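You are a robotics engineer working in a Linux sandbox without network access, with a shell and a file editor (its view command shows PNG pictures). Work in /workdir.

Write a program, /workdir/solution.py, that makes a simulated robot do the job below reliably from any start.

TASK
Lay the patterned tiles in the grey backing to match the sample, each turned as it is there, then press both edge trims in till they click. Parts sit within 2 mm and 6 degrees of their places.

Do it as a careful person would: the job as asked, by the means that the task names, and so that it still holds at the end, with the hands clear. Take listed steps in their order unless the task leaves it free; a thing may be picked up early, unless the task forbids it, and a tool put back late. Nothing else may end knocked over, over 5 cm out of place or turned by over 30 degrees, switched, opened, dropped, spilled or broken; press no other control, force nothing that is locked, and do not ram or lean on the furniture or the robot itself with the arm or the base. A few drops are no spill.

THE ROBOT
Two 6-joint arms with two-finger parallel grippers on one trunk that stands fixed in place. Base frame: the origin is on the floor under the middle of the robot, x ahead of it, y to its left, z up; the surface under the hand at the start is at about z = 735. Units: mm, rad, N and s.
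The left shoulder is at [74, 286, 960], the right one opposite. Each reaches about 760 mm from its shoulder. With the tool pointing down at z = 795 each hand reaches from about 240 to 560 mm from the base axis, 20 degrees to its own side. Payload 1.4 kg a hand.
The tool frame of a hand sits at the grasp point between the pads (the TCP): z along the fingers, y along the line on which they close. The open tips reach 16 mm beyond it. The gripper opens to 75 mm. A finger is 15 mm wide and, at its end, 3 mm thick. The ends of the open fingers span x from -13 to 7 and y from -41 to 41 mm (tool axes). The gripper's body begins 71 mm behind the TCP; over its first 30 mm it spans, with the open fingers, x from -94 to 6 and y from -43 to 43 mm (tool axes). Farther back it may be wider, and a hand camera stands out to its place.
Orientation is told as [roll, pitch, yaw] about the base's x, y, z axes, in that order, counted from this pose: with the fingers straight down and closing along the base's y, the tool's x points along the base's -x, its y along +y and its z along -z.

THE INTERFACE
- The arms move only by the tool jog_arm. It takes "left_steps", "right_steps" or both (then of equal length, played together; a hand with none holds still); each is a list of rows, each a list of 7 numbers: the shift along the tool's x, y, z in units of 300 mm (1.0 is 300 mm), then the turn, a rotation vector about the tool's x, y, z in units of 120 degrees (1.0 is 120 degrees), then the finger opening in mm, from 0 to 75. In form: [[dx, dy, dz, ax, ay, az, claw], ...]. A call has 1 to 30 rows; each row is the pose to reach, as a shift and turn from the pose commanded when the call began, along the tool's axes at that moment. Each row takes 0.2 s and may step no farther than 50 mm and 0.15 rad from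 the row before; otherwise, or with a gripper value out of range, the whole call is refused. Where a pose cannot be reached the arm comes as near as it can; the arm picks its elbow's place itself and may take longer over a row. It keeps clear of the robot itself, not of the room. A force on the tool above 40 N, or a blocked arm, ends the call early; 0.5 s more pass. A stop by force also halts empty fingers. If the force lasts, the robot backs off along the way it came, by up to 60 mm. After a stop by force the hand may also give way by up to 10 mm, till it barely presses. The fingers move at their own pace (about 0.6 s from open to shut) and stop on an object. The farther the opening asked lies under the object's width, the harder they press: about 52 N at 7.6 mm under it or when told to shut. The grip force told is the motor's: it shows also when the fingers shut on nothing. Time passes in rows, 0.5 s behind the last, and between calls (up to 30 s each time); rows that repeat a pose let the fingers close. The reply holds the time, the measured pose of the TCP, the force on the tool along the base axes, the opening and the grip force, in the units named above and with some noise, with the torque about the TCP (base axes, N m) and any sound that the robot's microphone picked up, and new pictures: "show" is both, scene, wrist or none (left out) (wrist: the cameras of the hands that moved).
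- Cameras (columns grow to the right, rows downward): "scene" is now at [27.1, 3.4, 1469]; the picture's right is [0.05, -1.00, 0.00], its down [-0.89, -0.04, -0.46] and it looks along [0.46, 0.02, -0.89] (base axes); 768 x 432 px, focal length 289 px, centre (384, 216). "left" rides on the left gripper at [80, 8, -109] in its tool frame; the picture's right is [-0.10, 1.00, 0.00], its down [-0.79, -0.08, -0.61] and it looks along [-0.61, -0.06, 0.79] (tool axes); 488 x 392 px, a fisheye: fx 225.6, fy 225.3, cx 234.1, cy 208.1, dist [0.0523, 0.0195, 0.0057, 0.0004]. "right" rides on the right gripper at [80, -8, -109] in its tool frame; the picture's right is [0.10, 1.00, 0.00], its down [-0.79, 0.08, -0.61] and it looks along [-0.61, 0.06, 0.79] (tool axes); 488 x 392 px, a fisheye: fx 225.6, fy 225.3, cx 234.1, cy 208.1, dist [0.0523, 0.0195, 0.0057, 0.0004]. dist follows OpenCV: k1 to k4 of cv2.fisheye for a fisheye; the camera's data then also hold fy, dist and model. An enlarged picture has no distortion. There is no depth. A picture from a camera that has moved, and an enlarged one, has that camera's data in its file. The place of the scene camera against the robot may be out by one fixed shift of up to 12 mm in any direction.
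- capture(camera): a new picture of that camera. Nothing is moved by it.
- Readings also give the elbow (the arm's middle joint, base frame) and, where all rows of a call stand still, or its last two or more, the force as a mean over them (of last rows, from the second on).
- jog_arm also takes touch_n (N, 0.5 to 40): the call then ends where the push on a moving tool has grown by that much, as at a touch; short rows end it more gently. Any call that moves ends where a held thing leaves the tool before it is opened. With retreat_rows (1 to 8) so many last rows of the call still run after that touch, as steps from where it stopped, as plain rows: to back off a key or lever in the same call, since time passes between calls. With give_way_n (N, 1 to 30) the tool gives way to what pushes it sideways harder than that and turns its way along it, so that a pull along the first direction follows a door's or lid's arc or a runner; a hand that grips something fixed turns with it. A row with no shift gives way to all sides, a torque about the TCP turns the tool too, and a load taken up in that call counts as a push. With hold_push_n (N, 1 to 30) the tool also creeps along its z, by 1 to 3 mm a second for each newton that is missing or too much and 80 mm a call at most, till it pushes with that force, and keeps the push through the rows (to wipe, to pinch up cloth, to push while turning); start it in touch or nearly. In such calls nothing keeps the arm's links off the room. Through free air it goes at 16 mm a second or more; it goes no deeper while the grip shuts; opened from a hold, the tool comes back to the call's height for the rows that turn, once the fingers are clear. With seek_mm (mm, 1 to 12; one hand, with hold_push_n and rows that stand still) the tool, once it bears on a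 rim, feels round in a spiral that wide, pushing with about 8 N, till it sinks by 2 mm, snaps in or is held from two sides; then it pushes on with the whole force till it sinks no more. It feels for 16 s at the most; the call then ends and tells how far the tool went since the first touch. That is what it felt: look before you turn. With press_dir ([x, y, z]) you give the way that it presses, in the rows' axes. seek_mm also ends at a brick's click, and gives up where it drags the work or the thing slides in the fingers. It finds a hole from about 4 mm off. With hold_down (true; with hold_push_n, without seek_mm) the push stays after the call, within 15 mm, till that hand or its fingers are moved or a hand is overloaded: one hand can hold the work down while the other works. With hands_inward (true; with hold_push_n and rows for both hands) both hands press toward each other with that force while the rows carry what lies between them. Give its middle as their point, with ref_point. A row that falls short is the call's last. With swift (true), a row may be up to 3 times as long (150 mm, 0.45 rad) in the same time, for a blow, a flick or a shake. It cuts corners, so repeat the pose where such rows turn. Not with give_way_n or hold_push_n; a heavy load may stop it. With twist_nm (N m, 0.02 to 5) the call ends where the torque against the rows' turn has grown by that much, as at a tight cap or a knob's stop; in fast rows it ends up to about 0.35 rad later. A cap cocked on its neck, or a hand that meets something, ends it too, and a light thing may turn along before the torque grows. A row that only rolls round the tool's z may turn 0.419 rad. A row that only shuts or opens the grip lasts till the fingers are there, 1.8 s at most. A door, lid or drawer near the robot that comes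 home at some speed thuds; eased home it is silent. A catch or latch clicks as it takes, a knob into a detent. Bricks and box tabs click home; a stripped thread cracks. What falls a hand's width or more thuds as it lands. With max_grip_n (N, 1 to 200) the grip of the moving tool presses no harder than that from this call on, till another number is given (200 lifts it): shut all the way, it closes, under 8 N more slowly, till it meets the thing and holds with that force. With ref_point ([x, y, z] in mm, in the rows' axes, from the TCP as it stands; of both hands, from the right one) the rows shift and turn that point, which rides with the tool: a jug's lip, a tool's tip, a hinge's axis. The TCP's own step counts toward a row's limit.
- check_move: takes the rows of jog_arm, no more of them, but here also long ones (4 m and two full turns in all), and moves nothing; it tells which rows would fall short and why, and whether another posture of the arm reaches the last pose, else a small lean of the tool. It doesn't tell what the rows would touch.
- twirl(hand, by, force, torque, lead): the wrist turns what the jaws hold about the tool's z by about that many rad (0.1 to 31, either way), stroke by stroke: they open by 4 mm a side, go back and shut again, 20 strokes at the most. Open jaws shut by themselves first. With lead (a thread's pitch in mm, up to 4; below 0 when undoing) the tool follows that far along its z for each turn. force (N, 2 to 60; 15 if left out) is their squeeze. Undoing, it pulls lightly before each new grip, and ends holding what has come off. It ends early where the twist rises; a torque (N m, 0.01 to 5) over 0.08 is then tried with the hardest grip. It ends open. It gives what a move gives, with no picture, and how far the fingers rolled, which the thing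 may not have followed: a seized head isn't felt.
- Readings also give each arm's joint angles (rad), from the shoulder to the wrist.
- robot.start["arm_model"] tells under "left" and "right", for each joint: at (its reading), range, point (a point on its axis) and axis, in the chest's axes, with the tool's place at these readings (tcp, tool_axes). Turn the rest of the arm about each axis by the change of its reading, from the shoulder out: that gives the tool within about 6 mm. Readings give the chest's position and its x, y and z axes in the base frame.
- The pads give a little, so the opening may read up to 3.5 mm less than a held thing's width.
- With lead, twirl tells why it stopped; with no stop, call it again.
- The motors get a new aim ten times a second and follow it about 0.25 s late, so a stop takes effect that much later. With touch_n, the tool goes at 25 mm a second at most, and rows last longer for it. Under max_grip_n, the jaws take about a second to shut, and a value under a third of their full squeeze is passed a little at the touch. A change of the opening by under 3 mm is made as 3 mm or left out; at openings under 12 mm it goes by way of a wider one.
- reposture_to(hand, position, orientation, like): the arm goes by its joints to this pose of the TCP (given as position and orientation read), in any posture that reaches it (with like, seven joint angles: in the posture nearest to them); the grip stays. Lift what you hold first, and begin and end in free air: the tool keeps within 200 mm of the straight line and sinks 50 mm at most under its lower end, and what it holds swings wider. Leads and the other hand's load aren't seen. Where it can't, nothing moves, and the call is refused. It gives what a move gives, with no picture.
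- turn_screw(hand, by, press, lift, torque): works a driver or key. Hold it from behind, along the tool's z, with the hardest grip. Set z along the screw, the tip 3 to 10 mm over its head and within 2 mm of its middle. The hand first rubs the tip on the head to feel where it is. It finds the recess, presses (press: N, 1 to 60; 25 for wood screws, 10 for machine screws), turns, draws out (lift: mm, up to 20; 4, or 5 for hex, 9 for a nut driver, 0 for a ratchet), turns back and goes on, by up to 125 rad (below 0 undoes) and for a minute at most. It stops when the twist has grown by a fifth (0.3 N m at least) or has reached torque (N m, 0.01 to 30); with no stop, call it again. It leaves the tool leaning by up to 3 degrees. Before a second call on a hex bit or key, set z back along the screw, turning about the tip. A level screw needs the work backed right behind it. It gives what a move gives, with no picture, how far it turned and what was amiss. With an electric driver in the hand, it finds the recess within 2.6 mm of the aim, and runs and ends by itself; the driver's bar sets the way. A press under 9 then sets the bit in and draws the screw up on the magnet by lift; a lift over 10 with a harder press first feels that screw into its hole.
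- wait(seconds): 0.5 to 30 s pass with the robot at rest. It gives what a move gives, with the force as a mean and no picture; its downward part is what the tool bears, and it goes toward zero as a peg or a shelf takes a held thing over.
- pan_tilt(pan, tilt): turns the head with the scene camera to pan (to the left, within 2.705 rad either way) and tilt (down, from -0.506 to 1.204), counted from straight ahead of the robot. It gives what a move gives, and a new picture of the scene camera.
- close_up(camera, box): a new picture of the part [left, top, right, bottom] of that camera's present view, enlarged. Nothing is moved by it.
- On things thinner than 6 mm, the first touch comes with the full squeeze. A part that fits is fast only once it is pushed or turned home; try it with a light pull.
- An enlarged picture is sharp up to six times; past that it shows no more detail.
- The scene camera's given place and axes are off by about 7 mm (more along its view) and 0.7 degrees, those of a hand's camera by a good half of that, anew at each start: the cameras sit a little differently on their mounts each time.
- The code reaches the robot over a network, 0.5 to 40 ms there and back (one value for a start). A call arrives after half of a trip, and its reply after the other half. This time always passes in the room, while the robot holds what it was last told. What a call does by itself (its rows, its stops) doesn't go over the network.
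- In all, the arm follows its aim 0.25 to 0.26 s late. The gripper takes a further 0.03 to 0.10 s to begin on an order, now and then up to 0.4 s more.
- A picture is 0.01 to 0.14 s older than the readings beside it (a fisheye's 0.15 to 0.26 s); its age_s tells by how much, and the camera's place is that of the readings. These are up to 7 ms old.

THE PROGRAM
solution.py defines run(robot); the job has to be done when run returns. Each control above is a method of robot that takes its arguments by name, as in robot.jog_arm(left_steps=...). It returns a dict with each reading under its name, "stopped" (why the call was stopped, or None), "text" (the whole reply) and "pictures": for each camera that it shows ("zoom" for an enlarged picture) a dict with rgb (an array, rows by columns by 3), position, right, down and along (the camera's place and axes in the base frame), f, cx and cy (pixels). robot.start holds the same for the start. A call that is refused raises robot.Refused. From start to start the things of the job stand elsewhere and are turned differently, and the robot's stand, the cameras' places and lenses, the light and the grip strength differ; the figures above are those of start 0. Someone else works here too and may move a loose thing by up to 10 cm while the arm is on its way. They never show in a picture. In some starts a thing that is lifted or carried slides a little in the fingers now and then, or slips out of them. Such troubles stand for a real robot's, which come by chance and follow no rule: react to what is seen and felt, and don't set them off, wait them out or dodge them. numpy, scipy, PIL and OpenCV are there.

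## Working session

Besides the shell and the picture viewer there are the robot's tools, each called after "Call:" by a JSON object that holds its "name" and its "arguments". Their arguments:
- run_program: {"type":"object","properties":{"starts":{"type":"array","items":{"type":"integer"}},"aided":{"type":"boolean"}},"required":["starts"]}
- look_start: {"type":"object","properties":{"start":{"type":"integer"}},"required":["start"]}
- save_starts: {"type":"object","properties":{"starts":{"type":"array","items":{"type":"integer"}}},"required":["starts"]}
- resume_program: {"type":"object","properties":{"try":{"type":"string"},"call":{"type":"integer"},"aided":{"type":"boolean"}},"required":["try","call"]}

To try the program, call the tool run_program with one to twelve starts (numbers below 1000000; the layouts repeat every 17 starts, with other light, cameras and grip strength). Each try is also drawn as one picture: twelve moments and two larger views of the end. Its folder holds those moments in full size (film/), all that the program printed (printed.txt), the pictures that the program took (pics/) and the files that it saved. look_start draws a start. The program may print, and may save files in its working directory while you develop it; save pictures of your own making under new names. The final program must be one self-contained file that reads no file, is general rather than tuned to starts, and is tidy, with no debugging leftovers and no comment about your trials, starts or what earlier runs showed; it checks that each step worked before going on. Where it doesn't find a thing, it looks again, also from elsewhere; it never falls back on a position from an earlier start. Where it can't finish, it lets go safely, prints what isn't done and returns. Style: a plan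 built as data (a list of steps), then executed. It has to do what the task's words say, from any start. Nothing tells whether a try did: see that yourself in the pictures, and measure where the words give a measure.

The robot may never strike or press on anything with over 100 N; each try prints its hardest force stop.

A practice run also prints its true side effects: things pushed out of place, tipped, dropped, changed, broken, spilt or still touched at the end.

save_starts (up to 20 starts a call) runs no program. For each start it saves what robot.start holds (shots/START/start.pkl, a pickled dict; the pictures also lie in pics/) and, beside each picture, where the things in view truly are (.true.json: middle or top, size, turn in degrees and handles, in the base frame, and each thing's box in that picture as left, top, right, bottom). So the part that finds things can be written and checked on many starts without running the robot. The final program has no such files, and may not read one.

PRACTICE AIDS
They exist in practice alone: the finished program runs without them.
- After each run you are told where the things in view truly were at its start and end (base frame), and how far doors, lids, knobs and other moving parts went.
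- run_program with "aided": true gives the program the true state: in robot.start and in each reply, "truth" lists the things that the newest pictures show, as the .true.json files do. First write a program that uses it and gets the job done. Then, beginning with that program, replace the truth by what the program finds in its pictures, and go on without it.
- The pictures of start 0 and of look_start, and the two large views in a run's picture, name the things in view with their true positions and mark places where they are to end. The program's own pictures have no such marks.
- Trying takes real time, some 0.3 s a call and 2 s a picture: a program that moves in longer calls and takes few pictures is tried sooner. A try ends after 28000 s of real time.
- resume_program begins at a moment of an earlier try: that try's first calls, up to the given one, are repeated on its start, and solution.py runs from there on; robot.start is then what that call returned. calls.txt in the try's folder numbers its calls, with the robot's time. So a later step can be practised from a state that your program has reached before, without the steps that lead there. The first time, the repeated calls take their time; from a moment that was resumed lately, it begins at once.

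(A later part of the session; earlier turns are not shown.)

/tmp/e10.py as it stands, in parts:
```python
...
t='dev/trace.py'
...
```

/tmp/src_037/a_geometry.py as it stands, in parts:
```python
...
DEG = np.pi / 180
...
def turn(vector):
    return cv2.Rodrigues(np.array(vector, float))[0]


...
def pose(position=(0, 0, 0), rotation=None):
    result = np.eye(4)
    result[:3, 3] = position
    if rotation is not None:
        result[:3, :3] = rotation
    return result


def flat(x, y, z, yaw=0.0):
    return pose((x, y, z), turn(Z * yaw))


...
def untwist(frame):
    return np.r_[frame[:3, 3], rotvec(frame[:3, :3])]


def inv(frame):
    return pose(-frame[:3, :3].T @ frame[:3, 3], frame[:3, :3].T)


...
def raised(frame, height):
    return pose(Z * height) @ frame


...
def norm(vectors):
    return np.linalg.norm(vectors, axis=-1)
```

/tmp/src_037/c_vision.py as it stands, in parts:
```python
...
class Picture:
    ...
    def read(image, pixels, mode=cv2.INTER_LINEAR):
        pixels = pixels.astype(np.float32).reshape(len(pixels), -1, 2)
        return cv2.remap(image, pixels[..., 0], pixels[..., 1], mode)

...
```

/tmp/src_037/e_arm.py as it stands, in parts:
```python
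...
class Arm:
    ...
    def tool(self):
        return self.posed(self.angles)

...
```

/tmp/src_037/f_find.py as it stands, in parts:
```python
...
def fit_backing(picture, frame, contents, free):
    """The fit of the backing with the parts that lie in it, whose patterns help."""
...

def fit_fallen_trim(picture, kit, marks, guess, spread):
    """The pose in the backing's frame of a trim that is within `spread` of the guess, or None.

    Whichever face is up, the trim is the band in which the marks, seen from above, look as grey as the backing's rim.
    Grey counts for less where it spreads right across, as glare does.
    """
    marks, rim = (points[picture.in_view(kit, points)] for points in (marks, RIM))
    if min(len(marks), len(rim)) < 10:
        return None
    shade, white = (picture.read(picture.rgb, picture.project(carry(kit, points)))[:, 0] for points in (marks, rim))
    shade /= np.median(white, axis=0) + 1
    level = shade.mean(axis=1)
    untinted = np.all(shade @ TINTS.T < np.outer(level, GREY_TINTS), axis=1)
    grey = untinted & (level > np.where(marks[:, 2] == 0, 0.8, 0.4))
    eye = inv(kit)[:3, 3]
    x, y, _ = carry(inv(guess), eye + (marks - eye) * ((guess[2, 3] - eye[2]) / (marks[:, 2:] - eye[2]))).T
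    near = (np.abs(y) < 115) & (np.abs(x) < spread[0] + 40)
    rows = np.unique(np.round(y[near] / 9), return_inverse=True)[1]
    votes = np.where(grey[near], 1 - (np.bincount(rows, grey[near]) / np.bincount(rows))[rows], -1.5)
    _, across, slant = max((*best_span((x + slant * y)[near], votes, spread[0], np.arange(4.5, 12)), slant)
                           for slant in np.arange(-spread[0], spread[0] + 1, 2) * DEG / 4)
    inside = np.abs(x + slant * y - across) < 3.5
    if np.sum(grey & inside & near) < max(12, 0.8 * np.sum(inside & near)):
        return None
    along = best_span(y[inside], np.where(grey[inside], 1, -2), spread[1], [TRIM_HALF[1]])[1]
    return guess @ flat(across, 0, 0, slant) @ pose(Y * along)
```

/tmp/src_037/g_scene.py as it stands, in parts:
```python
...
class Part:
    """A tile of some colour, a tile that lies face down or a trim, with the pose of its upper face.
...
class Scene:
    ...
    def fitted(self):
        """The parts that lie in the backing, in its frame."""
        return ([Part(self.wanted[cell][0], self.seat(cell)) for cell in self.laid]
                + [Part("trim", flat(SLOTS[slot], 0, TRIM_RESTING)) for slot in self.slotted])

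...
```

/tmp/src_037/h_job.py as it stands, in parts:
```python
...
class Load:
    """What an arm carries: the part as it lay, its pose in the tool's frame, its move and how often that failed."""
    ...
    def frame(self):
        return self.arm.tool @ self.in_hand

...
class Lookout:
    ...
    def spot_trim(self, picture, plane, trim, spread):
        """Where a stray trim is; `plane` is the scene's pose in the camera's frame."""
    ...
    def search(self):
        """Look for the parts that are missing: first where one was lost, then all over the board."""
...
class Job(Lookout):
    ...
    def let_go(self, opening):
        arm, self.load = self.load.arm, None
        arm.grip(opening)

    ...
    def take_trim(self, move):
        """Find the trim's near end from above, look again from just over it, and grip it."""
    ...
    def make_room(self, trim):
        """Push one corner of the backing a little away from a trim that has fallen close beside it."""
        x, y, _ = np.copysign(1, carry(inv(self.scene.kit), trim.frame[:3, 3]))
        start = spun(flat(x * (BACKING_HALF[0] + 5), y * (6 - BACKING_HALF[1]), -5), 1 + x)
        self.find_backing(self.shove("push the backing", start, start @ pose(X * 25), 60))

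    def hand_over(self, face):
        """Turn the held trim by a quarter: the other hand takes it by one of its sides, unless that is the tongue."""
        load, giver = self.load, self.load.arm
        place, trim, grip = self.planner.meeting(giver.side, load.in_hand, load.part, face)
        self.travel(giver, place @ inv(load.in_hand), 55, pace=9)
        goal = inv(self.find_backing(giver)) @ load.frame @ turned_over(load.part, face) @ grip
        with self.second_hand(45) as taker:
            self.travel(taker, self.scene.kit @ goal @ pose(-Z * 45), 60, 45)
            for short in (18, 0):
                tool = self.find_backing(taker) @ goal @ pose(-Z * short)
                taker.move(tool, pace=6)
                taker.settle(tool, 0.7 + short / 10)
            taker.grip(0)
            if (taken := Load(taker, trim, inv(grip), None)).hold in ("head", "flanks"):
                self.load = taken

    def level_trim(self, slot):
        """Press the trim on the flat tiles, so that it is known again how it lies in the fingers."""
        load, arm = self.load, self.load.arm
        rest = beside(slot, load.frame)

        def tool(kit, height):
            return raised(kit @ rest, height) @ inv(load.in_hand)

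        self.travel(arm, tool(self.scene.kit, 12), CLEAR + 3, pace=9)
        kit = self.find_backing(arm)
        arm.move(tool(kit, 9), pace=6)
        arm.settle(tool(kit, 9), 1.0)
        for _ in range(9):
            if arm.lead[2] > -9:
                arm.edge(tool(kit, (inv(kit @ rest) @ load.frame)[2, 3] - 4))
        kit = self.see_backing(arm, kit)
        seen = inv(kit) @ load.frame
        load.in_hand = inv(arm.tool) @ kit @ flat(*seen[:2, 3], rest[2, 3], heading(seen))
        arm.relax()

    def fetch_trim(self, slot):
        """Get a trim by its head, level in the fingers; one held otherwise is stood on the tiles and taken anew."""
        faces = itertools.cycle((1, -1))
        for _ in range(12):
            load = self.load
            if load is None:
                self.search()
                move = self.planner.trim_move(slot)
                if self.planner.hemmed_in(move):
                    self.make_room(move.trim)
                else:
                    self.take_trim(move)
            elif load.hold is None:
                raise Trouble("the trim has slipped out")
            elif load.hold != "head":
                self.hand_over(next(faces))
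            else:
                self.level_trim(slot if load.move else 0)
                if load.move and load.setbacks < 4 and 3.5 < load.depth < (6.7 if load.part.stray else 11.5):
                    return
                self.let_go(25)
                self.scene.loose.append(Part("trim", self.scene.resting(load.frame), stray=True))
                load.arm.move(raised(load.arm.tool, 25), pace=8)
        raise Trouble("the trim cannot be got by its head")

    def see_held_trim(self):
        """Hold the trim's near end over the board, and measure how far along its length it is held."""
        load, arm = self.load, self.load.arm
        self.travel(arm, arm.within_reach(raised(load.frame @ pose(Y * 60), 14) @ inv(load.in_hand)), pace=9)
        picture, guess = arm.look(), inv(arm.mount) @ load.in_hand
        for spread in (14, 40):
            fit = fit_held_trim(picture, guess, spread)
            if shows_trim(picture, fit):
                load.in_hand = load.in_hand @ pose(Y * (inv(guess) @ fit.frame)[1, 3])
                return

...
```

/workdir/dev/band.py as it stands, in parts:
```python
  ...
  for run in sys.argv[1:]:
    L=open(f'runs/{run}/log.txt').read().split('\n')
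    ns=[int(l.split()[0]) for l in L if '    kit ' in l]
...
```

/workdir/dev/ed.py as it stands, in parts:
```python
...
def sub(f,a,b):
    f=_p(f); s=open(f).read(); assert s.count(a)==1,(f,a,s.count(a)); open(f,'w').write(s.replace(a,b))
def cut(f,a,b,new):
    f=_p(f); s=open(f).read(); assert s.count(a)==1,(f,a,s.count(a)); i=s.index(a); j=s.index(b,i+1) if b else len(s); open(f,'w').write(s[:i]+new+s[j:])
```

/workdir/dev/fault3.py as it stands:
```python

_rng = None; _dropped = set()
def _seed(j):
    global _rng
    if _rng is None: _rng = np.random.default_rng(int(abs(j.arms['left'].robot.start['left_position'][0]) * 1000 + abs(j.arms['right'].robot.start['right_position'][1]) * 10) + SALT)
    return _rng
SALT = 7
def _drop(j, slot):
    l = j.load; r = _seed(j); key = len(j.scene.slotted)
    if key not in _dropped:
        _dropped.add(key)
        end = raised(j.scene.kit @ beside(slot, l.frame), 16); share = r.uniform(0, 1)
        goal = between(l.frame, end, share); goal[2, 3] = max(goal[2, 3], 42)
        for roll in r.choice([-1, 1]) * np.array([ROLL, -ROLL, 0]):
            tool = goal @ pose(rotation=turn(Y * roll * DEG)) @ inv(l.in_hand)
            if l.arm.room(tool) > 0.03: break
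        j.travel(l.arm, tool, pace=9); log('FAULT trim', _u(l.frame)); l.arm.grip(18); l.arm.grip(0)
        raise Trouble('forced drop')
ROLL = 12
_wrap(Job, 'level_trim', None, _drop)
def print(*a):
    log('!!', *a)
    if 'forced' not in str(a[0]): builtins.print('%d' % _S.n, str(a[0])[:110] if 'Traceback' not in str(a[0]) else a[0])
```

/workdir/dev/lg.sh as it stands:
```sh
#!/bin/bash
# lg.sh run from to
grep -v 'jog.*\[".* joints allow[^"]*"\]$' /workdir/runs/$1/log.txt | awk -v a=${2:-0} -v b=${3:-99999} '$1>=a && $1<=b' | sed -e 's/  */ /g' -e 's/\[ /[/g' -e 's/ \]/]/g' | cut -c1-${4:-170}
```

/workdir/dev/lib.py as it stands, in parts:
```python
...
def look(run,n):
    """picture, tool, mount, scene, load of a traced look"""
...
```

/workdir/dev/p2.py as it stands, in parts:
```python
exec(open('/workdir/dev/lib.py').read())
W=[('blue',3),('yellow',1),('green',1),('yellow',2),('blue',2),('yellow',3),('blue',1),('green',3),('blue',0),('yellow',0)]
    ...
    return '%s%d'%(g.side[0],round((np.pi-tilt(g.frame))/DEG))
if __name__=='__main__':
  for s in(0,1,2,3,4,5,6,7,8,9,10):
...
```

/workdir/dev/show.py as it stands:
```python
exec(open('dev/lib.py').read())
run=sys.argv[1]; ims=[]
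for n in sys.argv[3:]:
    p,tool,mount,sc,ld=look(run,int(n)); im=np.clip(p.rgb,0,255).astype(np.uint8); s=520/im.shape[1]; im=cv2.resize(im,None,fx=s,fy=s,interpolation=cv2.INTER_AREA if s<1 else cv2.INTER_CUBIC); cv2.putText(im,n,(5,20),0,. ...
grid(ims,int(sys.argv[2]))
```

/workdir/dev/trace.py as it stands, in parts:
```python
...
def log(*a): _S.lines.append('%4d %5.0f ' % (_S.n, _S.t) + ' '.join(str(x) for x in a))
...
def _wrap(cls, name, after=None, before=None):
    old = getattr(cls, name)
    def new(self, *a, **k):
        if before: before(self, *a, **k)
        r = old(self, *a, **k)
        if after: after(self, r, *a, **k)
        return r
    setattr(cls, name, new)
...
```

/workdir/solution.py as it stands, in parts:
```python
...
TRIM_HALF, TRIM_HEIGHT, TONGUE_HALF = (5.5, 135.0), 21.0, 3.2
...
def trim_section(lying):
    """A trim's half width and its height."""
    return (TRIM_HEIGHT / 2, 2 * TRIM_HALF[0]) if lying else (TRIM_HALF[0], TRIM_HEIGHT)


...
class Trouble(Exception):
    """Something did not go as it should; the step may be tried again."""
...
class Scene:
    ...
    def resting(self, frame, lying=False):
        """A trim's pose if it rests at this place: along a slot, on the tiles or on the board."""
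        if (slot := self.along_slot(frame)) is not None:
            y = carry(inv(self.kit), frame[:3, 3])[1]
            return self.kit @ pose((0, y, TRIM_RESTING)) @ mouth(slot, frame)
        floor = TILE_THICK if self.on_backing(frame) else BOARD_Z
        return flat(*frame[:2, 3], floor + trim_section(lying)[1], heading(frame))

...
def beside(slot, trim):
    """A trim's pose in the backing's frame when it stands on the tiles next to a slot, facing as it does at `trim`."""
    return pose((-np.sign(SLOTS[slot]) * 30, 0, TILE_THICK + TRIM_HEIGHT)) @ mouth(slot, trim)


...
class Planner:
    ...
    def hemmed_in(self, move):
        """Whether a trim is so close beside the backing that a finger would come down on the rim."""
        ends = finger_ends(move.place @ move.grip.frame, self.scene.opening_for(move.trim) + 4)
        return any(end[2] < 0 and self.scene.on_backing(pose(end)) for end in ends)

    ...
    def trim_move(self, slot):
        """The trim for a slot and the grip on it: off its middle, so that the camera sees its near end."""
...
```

```bash
cd /workdir; cat > /tmp/e25.py <<'EOF'
exec(open('dev/ed.py').read())
sub('f_find.py','''    inside = np.abs(x + slant * y - across) < 3.5
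''','''    aside = np.abs(x + slant * y - across)
    inside = aside < max(3.5, np.sort(aside[near])[:12].max(initial=0) + 2)
''')
EOF
python3 /tmp/e25.py; cat > /tmp/t22.py <<'EOF'
exec(open('dev/lib.py').read())
import re
from multiprocessing import Pool
cv2.setNumThreads(1)
src=open('/tmp/src_037/f_find.py').read(); NEW=fit_fallen_trim; exec(src[src.index('def fit_fallen_trim'):]); OLD=fit_fallen_trim
class J(Lookout):
    def __init__(s,sc): s.scene=sc
def one(run):
    global fit_fallen_trim
    out=[]; lines=open(f'runs/{run}/log.txt').read().split('\n')
    for i,l in enumerate(lines):
        if '    spot' not in l: continue
        n=int(l.split()[0]); g=[float(v) for v in re.findall(r'-?\d+\.?\d*',l.split('spot')[1])][:4]
        try: p,tool,mount,sc,ld=look(run,n)
        except KeyError: continue
        eye=tool@mount; scan=' scan ' in lines[i+1]
        fit=fit_backing(p,inv(eye)@sc.kit,sc.fitted(),p.free)
        plane=fit.frame@inv(sc.kit) if fit.support>0.6 else inv(eye)
        trim=next((t for t in sc.loose if t.kind=='trim' and norm(t.frame[:2,3]-g[:2])<1),None) if not scan else None
        trim=trim or Part('trim',flat(*g[:3],g[3]*DEG))
        r=[]
        for fit_fallen_trim in (OLD,NEW):
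            f=J(sc).spot_trim(p,plane,trim,(60,100) if scan else (14,120)); r.append(None if f is None else (untwist(f)/U)[[0,1,5]].round(1).tolist())
        out.append((run,n,scan,g,*r))
    return out
if __name__=='__main__':
    runs=sorted(x.split('/')[-2] for x in _g.glob('runs/0[23]*/trace.pkl'))
    runs=[r for r in runs if '    spot' in open(f'runs/{r}/log.txt').read()]
    with Pool(2) as P: R=sum(P.map(one,runs),[])
    print(len(R),sum(r[4] is None for r in R),sum(r[5] is None for r in R))
    for r in [r for r in R if r[4]!=r[5]][:60]: print(*r)
EOF
time python3 /tmp/t22.py
```

```text
688 124 31
025_start86 459 True [65.8, -31.8, 46.7, 176.7] None [52.2, -23.8, 179.0]
025_start87 557 False [58.7, -12.2, 21.0, 0.2] None [64.0, -8.7, 0.0]
025_start87 559 False [58.7, -12.2, 21.0, 0.2] None [64.0, -13.7, 0.0]
025_start87 561 False [58.7, -12.2, 21.0, 0.2] [64.0, -12.2, 0.0] [64.0, -9.2, 0.0]
025_start87 572 False [59.1, 31.7, 21.0, 0.2] None [64.0, 30.2, 0.0]
025_start87 574 False [59.1, 31.7, 21.0, 0.2] [64.0, 31.7, 0.0] [64.0, -3.7, 0.0]
025_start87 576 False [59.1, 31.7, 21.0, 0.2] None [64.0, -9.8, 0.0]
025_start87 587 False [56.7, 17.3, 21.0, 4.2] None [64.0, -8.2, 0.0]
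025_start87 589 False [56.7, 17.3, 21.0, 4.2] None [64.0, -11.2, 0.0]
025_start87 591 False [56.7, 17.3, 21.0, 4.2] None [64.0, 17.3, 0.0]
025_start87 601 True [58.2, 17.4, 21.0, 0.7] [64.0, -11.6, 0.0] [64.0, 73.4, 0.0]
025_start87 603 False [57.3, -9.6, 21.0, -0.8] None [64.0, -11.6, 0.0]
025_start87 605 False [57.3, -9.6, 21.0, -0.8] None [64.0, -9.6, 0.0]
025_start87 607 False [57.3, -9.6, 21.0, -0.8] None [64.0, -9.6, 0.0]
025_start87 609 False [57.3, -9.6, 21.0, -0.8] [64.0, -9.6, 0.0] [64.0, -6.1, 0.0]
025_start87 617 True [62.8, -9.7, 18.0, 1.7] None [64.0, -9.7, 0.0]
025_start87 621 False [60.3, -9.8, 21.0, 0.2] None [64.0, -9.8, 0.0]
025_start87 623 False [60.3, -9.8, 21.0, 0.2] None [64.0, -9.3, 0.0]
025_start87 625 False [60.3, -9.8, 21.0, 0.2] None [64.0, -12.8, 0.0]
025_start87 627 False [60.3, -9.8, 21.0, 0.2] None [64.0, -9.8, 0.0]
025_start87 636 False [59.3, -9.8, 21.0, 0.2] None [64.0, -9.3, 0.0]
025_start87 638 False [59.3, -9.8, 21.0, 0.2] None [64.0, -9.8, 0.0]
025_start87 640 False [59.3, -9.8, 21.0, 0.2] None [64.0, -7.8, 0.0]
025_start87 647 False [59.3, -9.8, 21.0, 0.2] None [64.0, -9.8, 0.0]
025_start87 659 False [59.3, -9.8, 21.0, 0.2] None [64.0, -10.8, 0.0]
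025_start87 661 False [59.3, -9.8, 21.0, 0.2] None [64.0, -7.3, 0.0]
025_start87 663 False [59.3, -9.8, 21.0, 0.2] None [64.0, 37.2, 0.0]
025_start87 665 False [59.3, -9.8, 21.0, 0.2] None [64.0, -9.8, 0.0]
025_start87 670 True [59.3, -9.8, 21.0, 0.2] None [64.0, 43.7, 0.0]
025_start87 674 False [58.8, -9.8, 21.0, 0.2] None [64.0, -7.3, 0.0]
025_start87 676 False [58.8, -9.8, 21.0, 0.2] None [64.0, -7.3, 0.0]
025_start87 678 False [58.8, -9.8, 21.0, 0.2] None [64.0, -9.8, 0.0]
025_start87 680 False [58.8, -9.8, 21.0, 0.2] None [64.0, -3.8, 0.0]
025_start87 687 False [58.8, -9.8, 21.0, 0.2] None [64.0, -55.3, 0.0]
025_start87 689 False [58.8, -9.8, 21.0, 0.2] None [64.0, -8.8, 0.0]
025_start87 691 False [58.8, -9.8, 21.0, 0.2] None [64.0, -9.8, 0.0]
025_start87 693 False [58.8, -9.8, 21.0, 0.2] [64.0, -9.8, 0.0] [64.0, -8.8, 0.0]
025_start87 701 True [62.8, -9.8, 18.0, 1.7] None [64.0, -9.8, 0.0]
025_start87 705 False [60.3, -9.9, 21.0, 0.2] None [64.0, -9.9, 0.0]
025_start87 707 False [60.3, -9.9, 21.0, 0.2] None [64.0, -9.4, 0.0]
025_start87 709 False [60.3, -9.9, 21.0, 0.2] None [64.0, -9.9, 0.0]
025_start87 711 False [60.3, -9.9, 21.0, 0.2] None [64.0, -9.4, 0.0]
028_start126 529 False [-44.2, -4.7, 29.0, 4.5] None [-55.8, -22.1, 8.0]
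038_start160 487 True [11.1, -1.2, 45.4, -178.8] None [-0.4, -1.4, -179.3]
038_start160 492 False [-4.4, -1.2, 29.0, 0.6] None [0.6, -1.1, 0.6]
038_start160 494 False [-4.4, -1.2, 29.0, 0.6] None [1.6, -0.1, 1.1]
038_start160 496 False [-4.4, -1.2, 29.0, 0.6] None [-1.0, 4.3, 0.6]
038_start160 498 False [-4.4, -1.2, 29.0, 0.6] None [1.5, 6.9, 1.1]
038_start160 503 True [-4.4, -1.2, 29.0, 0.6] None [-2.9, -1.2, 0.6]
038_start160 506 False [-1.9, -1.2, 29.0, -179.4] None [1.1, -1.1, -179.4]
038_start160 508 False [-1.9, -1.2, 29.0, -179.4] None [2.6, -1.1, 179.6]
038_start160 510 False [-1.9, -1.2, 29.0, -179.4] None [0.6, -2.6, 179.6]
038_start160 512 False [-1.9, -1.2, 29.0, -179.4] None [3.1, -7.1, 179.6]
038_start160 517 True [-1.9, -1.2, 29.0, -179.4] None [-1.4, -1.2, 179.6]
038_start160 522 False [-4.4, -1.2, 29.0, 0.1] None [0.6, 14.8, 0.1]
038_start160 524 False [-4.4, -1.2, 29.0, 0.1] None [0.6, 2.8, 0.1]
038_start160 526 False [-4.4, -1.2, 29.0, 0.1] None [0.5, 4.8, 0.6]
038_start160 528 False [-4.4, -1.2, 29.0, 0.1] None [1.9, 9.8, 1.1]
038_start160 533 True [-4.4, -1.2, 29.0, 0.1] None [-2.9, -1.2, 0.6]
038_start160 538 False [-5.9, -1.2, 29.0, -179.4] None [0.6, -15.1, -179.9]
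real	0m25.240s
user	0m42.591s
sys	0m1.098s
```

```bash
cd /workdir; python3 dev/show.py 038_start156 3 531 536 539 544 552 558; dev/lg.sh 038_start156 531 562 150 | head -40
```

```text
 531 703 kit 0.94 n319 [1.3 0.1 -0.7 0.1 -0.6 -0.3] 
 531 703 spot [151.2 -13.8 -7. 0.2] [150.7 -13.8 -7. 0.2]
 531 703 trim 0.76 [-0.5 0. 0. 0. 0. 0.]
 532 705 close
 534 709 TRUTH aluminium edge trim [613. 112. 771.] -92.0 80
 534 709 held gap 20.0 F [0.5 -0.1 -3.4]
 534 709 hand over 1 flanks
 534 709 meeting [0. 0. 65. -11.8 -43.9 -28.4] [0. 67.8 -1.5 -35. 0.]
 538 721 kit 0.97 n329 [2.5 1.4 1.1 0.1 -0.2 -0.] 
 540 727 kit 0.99 n446 [-0.7 1.1 -0.6 0. -0.1 0.] 
 542 729 kit 0.98 n434 [-1.2 1.2 -0.5 0.1 0.1 0.] 
 547 736 grip right 0 0.0 F [0.9 -0.1 -0.3]
 548 737 grip right 45 45.5 F [-0.5 -1. -0.7]
 550 746 handed left flanks 19.7
 550 746 hand over -1 flanks
 550 746 meeting [0. 0. 65. -9.2 34.2 29.1] [0. 67. -3.1 -20. 0.]
 553 754 kit 0.94 n346 [-3.4 1.8 -0.4 0.1 0.8 0.1] 
 555 761 kit 0.95 n419 [2.1 0.1 1.2 0.2 -0.1 0.] 
 557 764 kit 0.97 n379 [1.4 0.4 1. 0.3 -0.1 0.] 
 560 768 grip right 0 0.0 F [0.7 0.8 -0.3]
 561 769 grip right 45 44.7 F [0.3 0.2 -0.6]Traceback (most recent call last):
  File "/workdir/dev/show.py", line 4, in <module>
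    p,tool,mount,sc,ld=look(run,int(n)); im=np.clip(p.rgb,0,255).astype(np.uint8); s=520/im.shape[1]; im=cv2.resize(im,None,fx=s,fy=s,interpolation=cv2.INTER_AREA if s<1 else cv2.INTER_CUBIC); cv2.putText(im,n,(5,20),0,.7,(255,0,0),2); ims.append(im)
                       ~~~~^^^^^^^^^^^^
  File "<string>", line 37, in look
KeyError: 536
```

```bash
cd /workdir; cat > /tmp/e26.py <<'EOF'
exec(open('dev/ed.py').read())
sub('f_find.py','''    aside = np.abs(x + slant * y - across)
    inside = aside < max(3.5, np.sort(aside[near])[:12].max(initial=0) + 2)
''','''    frame = guess @ flat(across, 0, 0, slant)
    inside = np.abs(x + slant * y - across) < max(3.5, 7.5 - abs(frame[0, 3]))
''')
sub('f_find.py','''    return guess @ flat(across, 0, 0, slant) @ pose(Y * along)''','''    return frame @ pose(Y * along)''')
sub('f_find.py','''    Grey counts for less where it spreads right across, as glare does.
''','''    Grey counts for less where it spreads right across, as glare does.  The joint between the rows has no marks, so
    a wider band is tested there.
''')
EOF
python3 /tmp/e26.py; python3 /tmp/t22.py | cut -c1-110 | head -50;  python3 dev/show.py 038_start156 3 531 538 540 542 553 557
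```

```text
688 124 75
038_start160 487 True [11.1, -1.2, 45.4, -178.8] None [-0.4, -1.4, -179.3]
038_start160 492 False [-4.4, -1.2, 29.0, 0.6] None [0.6, -1.1, 0.6]
038_start160 494 False [-4.4, -1.2, 29.0, 0.6] None [1.6, -1.1, 1.1]
038_start160 496 False [-4.4, -1.2, 29.0, 0.6] None [-1.0, 4.3, 0.6]
038_start160 498 False [-4.4, -1.2, 29.0, 0.6] None [1.6, -1.1, 1.1]
038_start160 503 True [-4.4, -1.2, 29.0, 0.6] None [-2.9, -1.2, 0.6]
038_start160 506 False [-1.9, -1.2, 29.0, -179.4] None [1.1, -1.1, -179.4]
038_start160 508 False [-1.9, -1.2, 29.0, -179.4] None [2.6, -1.1, 179.6]
038_start160 510 False [-1.9, -1.2, 29.0, -179.4] None [0.6, -2.6, 179.6]
038_start160 517 True [-1.9, -1.2, 29.0, -179.4] None [-1.4, -1.2, 179.6]
038_start160 522 False [-4.4, -1.2, 29.0, 0.1] None [0.6, 14.8, 0.1]
038_start160 524 False [-4.4, -1.2, 29.0, 0.1] None [0.6, 2.8, 0.1]
038_start160 526 False [-4.4, -1.2, 29.0, 0.1] None [0.5, 4.8, 0.6]
038_start160 528 False [-4.4, -1.2, 29.0, 0.1] None [2.1, -1.2, 1.1]
038_start160 533 True [-4.4, -1.2, 29.0, 0.1] None [-2.9, -1.2, 0.6]
038_start160 538 False [-5.9, -1.2, 29.0, -179.4] None [0.6, -15.1, -179.9]
038_start160 540 False [-5.9, -1.2, 29.0, -179.4] None [0.6, -3.1, -179.4]
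038_start160 542 False [-5.9, -1.2, 29.0, -179.4] None [0.7, -7.1, -179.4]
038_start160 544 False [-5.9, -1.2, 29.0, -179.4] None [2.1, -1.1, 179.6]
038_start160 549 True [-5.9, -1.2, 29.0, -179.4] None [-1.9, -1.2, 179.6]
038_start160 554 False [-4.9, -1.2, 29.0, 0.6] None [0.6, -1.1, 0.6]
038_start160 556 False [-4.9, -1.2, 29.0, 0.6] None [1.6, -1.1, 1.1]
038_start160 558 False [-4.9, -1.2, 29.0, 0.6] None [-0.5, 5.9, 0.6]
038_start160 565 True [-4.9, -1.2, 29.0, 0.6] None [-2.9, -1.2, 0.6]
038_start160 570 False [-6.4, -1.2, 29.0, -178.9] None [1.6, -1.1, 179.1]
038_start160 572 False [-6.4, -1.2, 29.0, -178.9] None [2.6, -1.0, 178.6]
038_start160 574 False [-6.4, -1.2, 29.0, -178.9] None [0.7, -6.6, -179.4]
038_start160 581 True [-6.4, -1.2, 29.0, -178.9] None [-1.9, -1.1, 179.6]
038_start160 586 False [-4.9, -1.2, 29.0, 0.6] None [0.1, 16.4, 0.1]
038_start160 588 False [-4.9, -1.2, 29.0, 0.6] None [1.0, 4.9, 0.6]
038_start160 590 False [-4.9, -1.2, 29.0, 0.6] None [0.1, 7.4, 0.1]
038_start160 592 False [-4.9, -1.2, 29.0, 0.6] None [1.0, 11.9, 0.6]
038_start160 600 False [-1.9, -1.1, 29.0, -179.4] None [1.3, -16.6, -179.4]
038_start160 602 False [-1.9, -1.1, 29.0, -179.4] None [1.1, -5.6, -179.4]
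038_start160 604 False [-1.9, -1.1, 29.0, -179.4] None [1.0, -9.1, 179.6]
038_start160 606 False [-1.9, -1.1, 29.0, -179.4] None [2.6, -1.1, 179.6]
038_start160 611 True [-1.9, -1.1, 29.0, -179.4] None [-1.9, -1.1, -179.9]
038_start160 616 False [-4.4, -1.2, 29.0, 0.6] None [0.6, -1.1, 0.6]
038_start160 618 False [-4.4, -1.2, 29.0, 0.6] None [0.6, 0.4, 0.6]
038_start160 620 False [-4.4, -1.2, 29.0, 0.6] None [-0.9, 3.9, 0.6]
038_start160 627 True [-4.4, -1.2, 29.0, 0.6] None [-2.9, -1.2, 0.6]
038_start160 632 False [-6.4, -1.2, 29.0, -178.9] None [0.6, -1.1, -179.4]
038_start160 634 False [-6.4, -1.2, 29.0, -178.9] None [2.1, -1.0, 179.6]
038_start160 636 False [-6.4, -1.2, 29.0, -178.9] None [0.1, -2.6, 179.6]
038_start160 643 True [-6.4, -1.2, 29.0, -178.9] None [-1.9, -1.1, 179.6]
038_start160 648 False [-4.9, -1.2, 29.0, 0.6] None [0.5, 13.9, 0.6]
038_start160 650 False [-4.9, -1.2, 29.0, 0.6] None [1.1, 2.9, 0.6]
038_start160 652 False [-4.9, -1.2, 29.0, 0.6] None [0.1, 7.9, 0.1]
038_start160 654 False [-4.9, -1.2, 29.0, 0.6] None [1.0, 9.9, 0.6]
```

View /tmp/m.png

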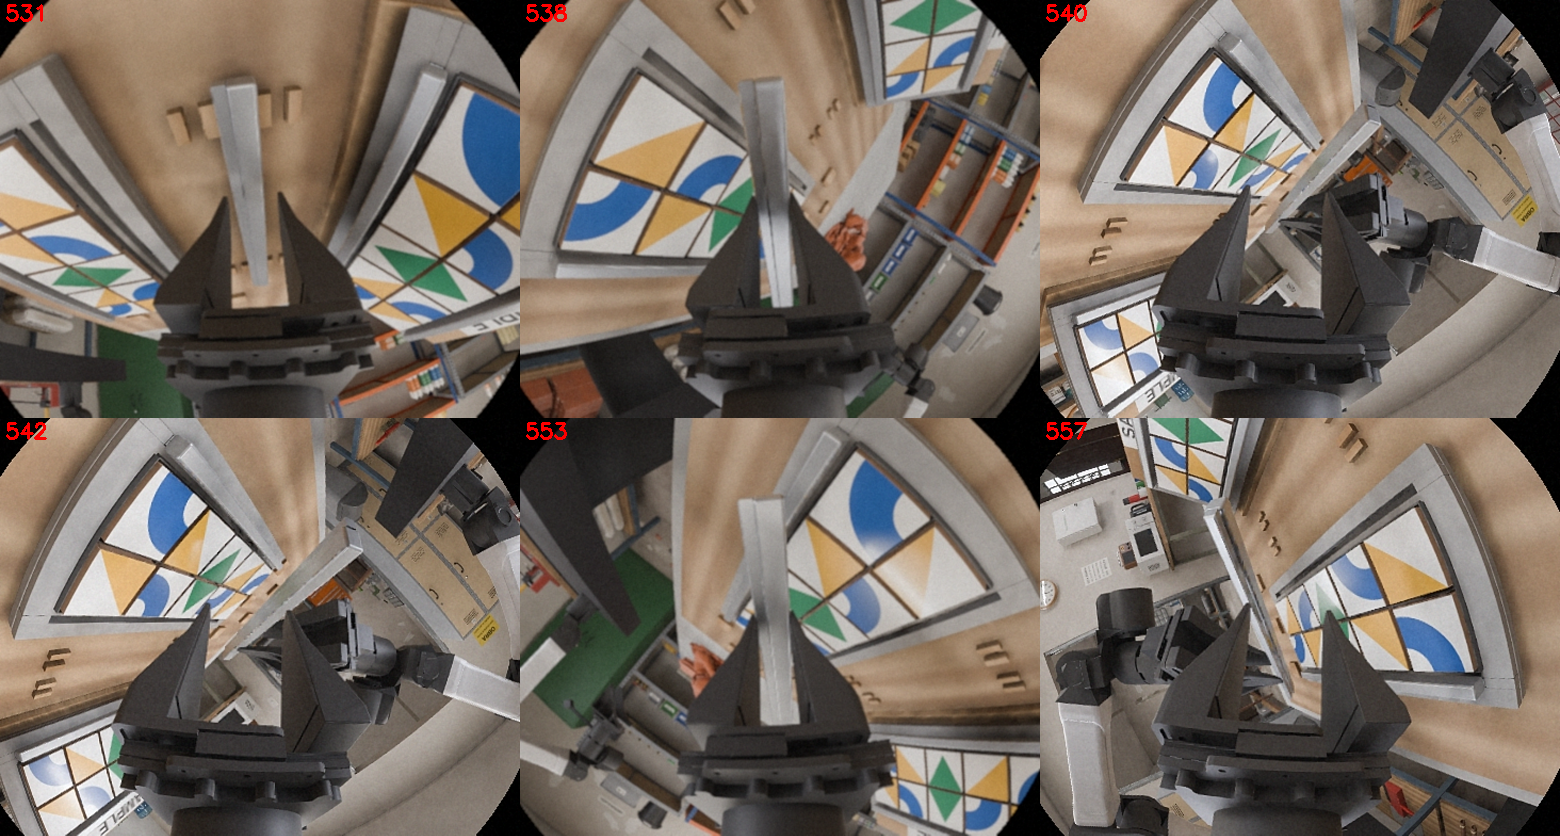

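```bash
cd /workdir; cat > /tmp/e27.py <<'EOF'
exec(open('dev/ed.py').read())
sub('h_job.py','''            if (taken := Load(taker, trim, inv(grip), None)).hold in ("head", "flanks"):
                self.load = taken
''','''            taken = Load(taker, trim, inv(grip), None)
            if taken.hold is None:
                raise Trouble("the other hand does not get hold of the trim")
            if taken.hold != "tongue":
                self.load = taken
''')
sub('h_job.py','''        rest = beside(slot, load.frame)

''','''        rest = raised(beside(slot, load.frame), trim_section(load.part.lying)[1] - TRIM_HEIGHT)

''')
cut('h_job.py','''        """Get a trim by its head, level in the fingers;''','''    def see_held_trim''','''        """Get a trim by its head, level in the fingers; one held otherwise is put on the tiles and taken anew."""
        faces = itertools.cycle((1, -1))
        for _ in range(12):
            load = self.load
            if load is None:
                self.search()
                move = self.planner.trim_move(slot)
                if self.planner.hemmed_in(move):
                    self.make_room(move.trim)
                else:
                    self.take_trim(move)
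            elif load.hold is None:
                raise Trouble("the trim has slipped out")
            elif load.hold != "head" and load.setbacks < 2:
                self.hand_over(next(faces))
            else:
                self.level_trim(slot if load.move else 0)
                lying, deepest = load.part.lying, 6.7 if load.part.stray else 11.5
                if load.hold == "head" and load.move and load.setbacks < 4 and 3.5 < load.depth < deepest:
                    return
                self.let_go(35 if lying else 25)
                self.scene.loose.append(Part("trim", self.scene.resting(load.frame, lying), True, lying))
                load.arm.move(raised(load.arm.tool, 25), pace=8)
        raise Trouble("the trim cannot be got by its head")

''')
EOF
python3 /tmp/e27.py; grep -n "def raised" -A4 src/a_geometry.py; cat > dev/fault6.py <<'EOF'

_skewed = []
def _skew(j, face):
    if not _skewed and int(abs(j.arms['left'].robot.start['left_position'][0]) * 10) % 2:
        _skewed.append(1); log('FAULT skew'); j.load.in_hand = pose(rotation=turn(Y * 14 * DEG)) @ j.load.in_hand; _skewed.append(j.load)
def _unskew(j, slot):
    if _skewed and _skewed[-1] is j.load:
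        j.load.in_hand = pose(rotation=turn(-Y * 14 * DEG)) @ j.load.in_hand; _skewed.append(None)
_wrap(Job, 'hand_over', None, _skew)
_wrap(Job, 'level_trim', None, _unskew)
EOF
dev/build.sh; awk 'length>120' solution.py; dev/build.sh dev/trace.py dev/fault3.py
```

```text
64:def raised(frame, height):
65-    return pose(Z * height) @ frame
66-
67-
68-def spun(frame, quarters):
2158 solution.py
2294 solution.py
```

Call:
{"name": "save_starts", "arguments": {"starts": [156,160]}}

```text
shots/156: start.pkl, pics/000_scene.true.json, pics/000_right.true.json, pics/000_left.true.json
shots/160: start.pkl, pics/000_scene.true.json, pics/000_right.true.json, pics/000_left.true.json
```

```bash
cd /workdir; P=$(python3 -c "
import pickle
print([list(pickle.load(open(f'shots/{s}/start.pkl','rb'))['left_position']) for s in (156,160)])"); echo $P; cat > dev/fault6.py <<EOF

_skewed = []
def _skew(j, face):
    here = np.array(j.arms['left'].robot.start['left_position'])
    if not _skewed and norm(np.array($P) - here).min() > 1:
        _skewed.append(1); log('FAULT skew'); j.load.in_hand = pose(rotation=turn(Y * 12 * DEG * (1 if int(here[0]) % 2 else -1))) @ j.load.in_hand
_wrap(Job, 'hand_over', None, _skew)
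EOF
dev/build.sh dev/trace.py dev/fault3.py dev/fault6.py; grep -n "^def norm" -A3 src/a_geometry.py
```

```text
[[340.1, 201.8, 966.6], [301.1, 398.5, 964.2]]
2301 solution.py
104:def norm(vectors):
105-    return np.linalg.norm(vectors, axis=-1)
106-
```

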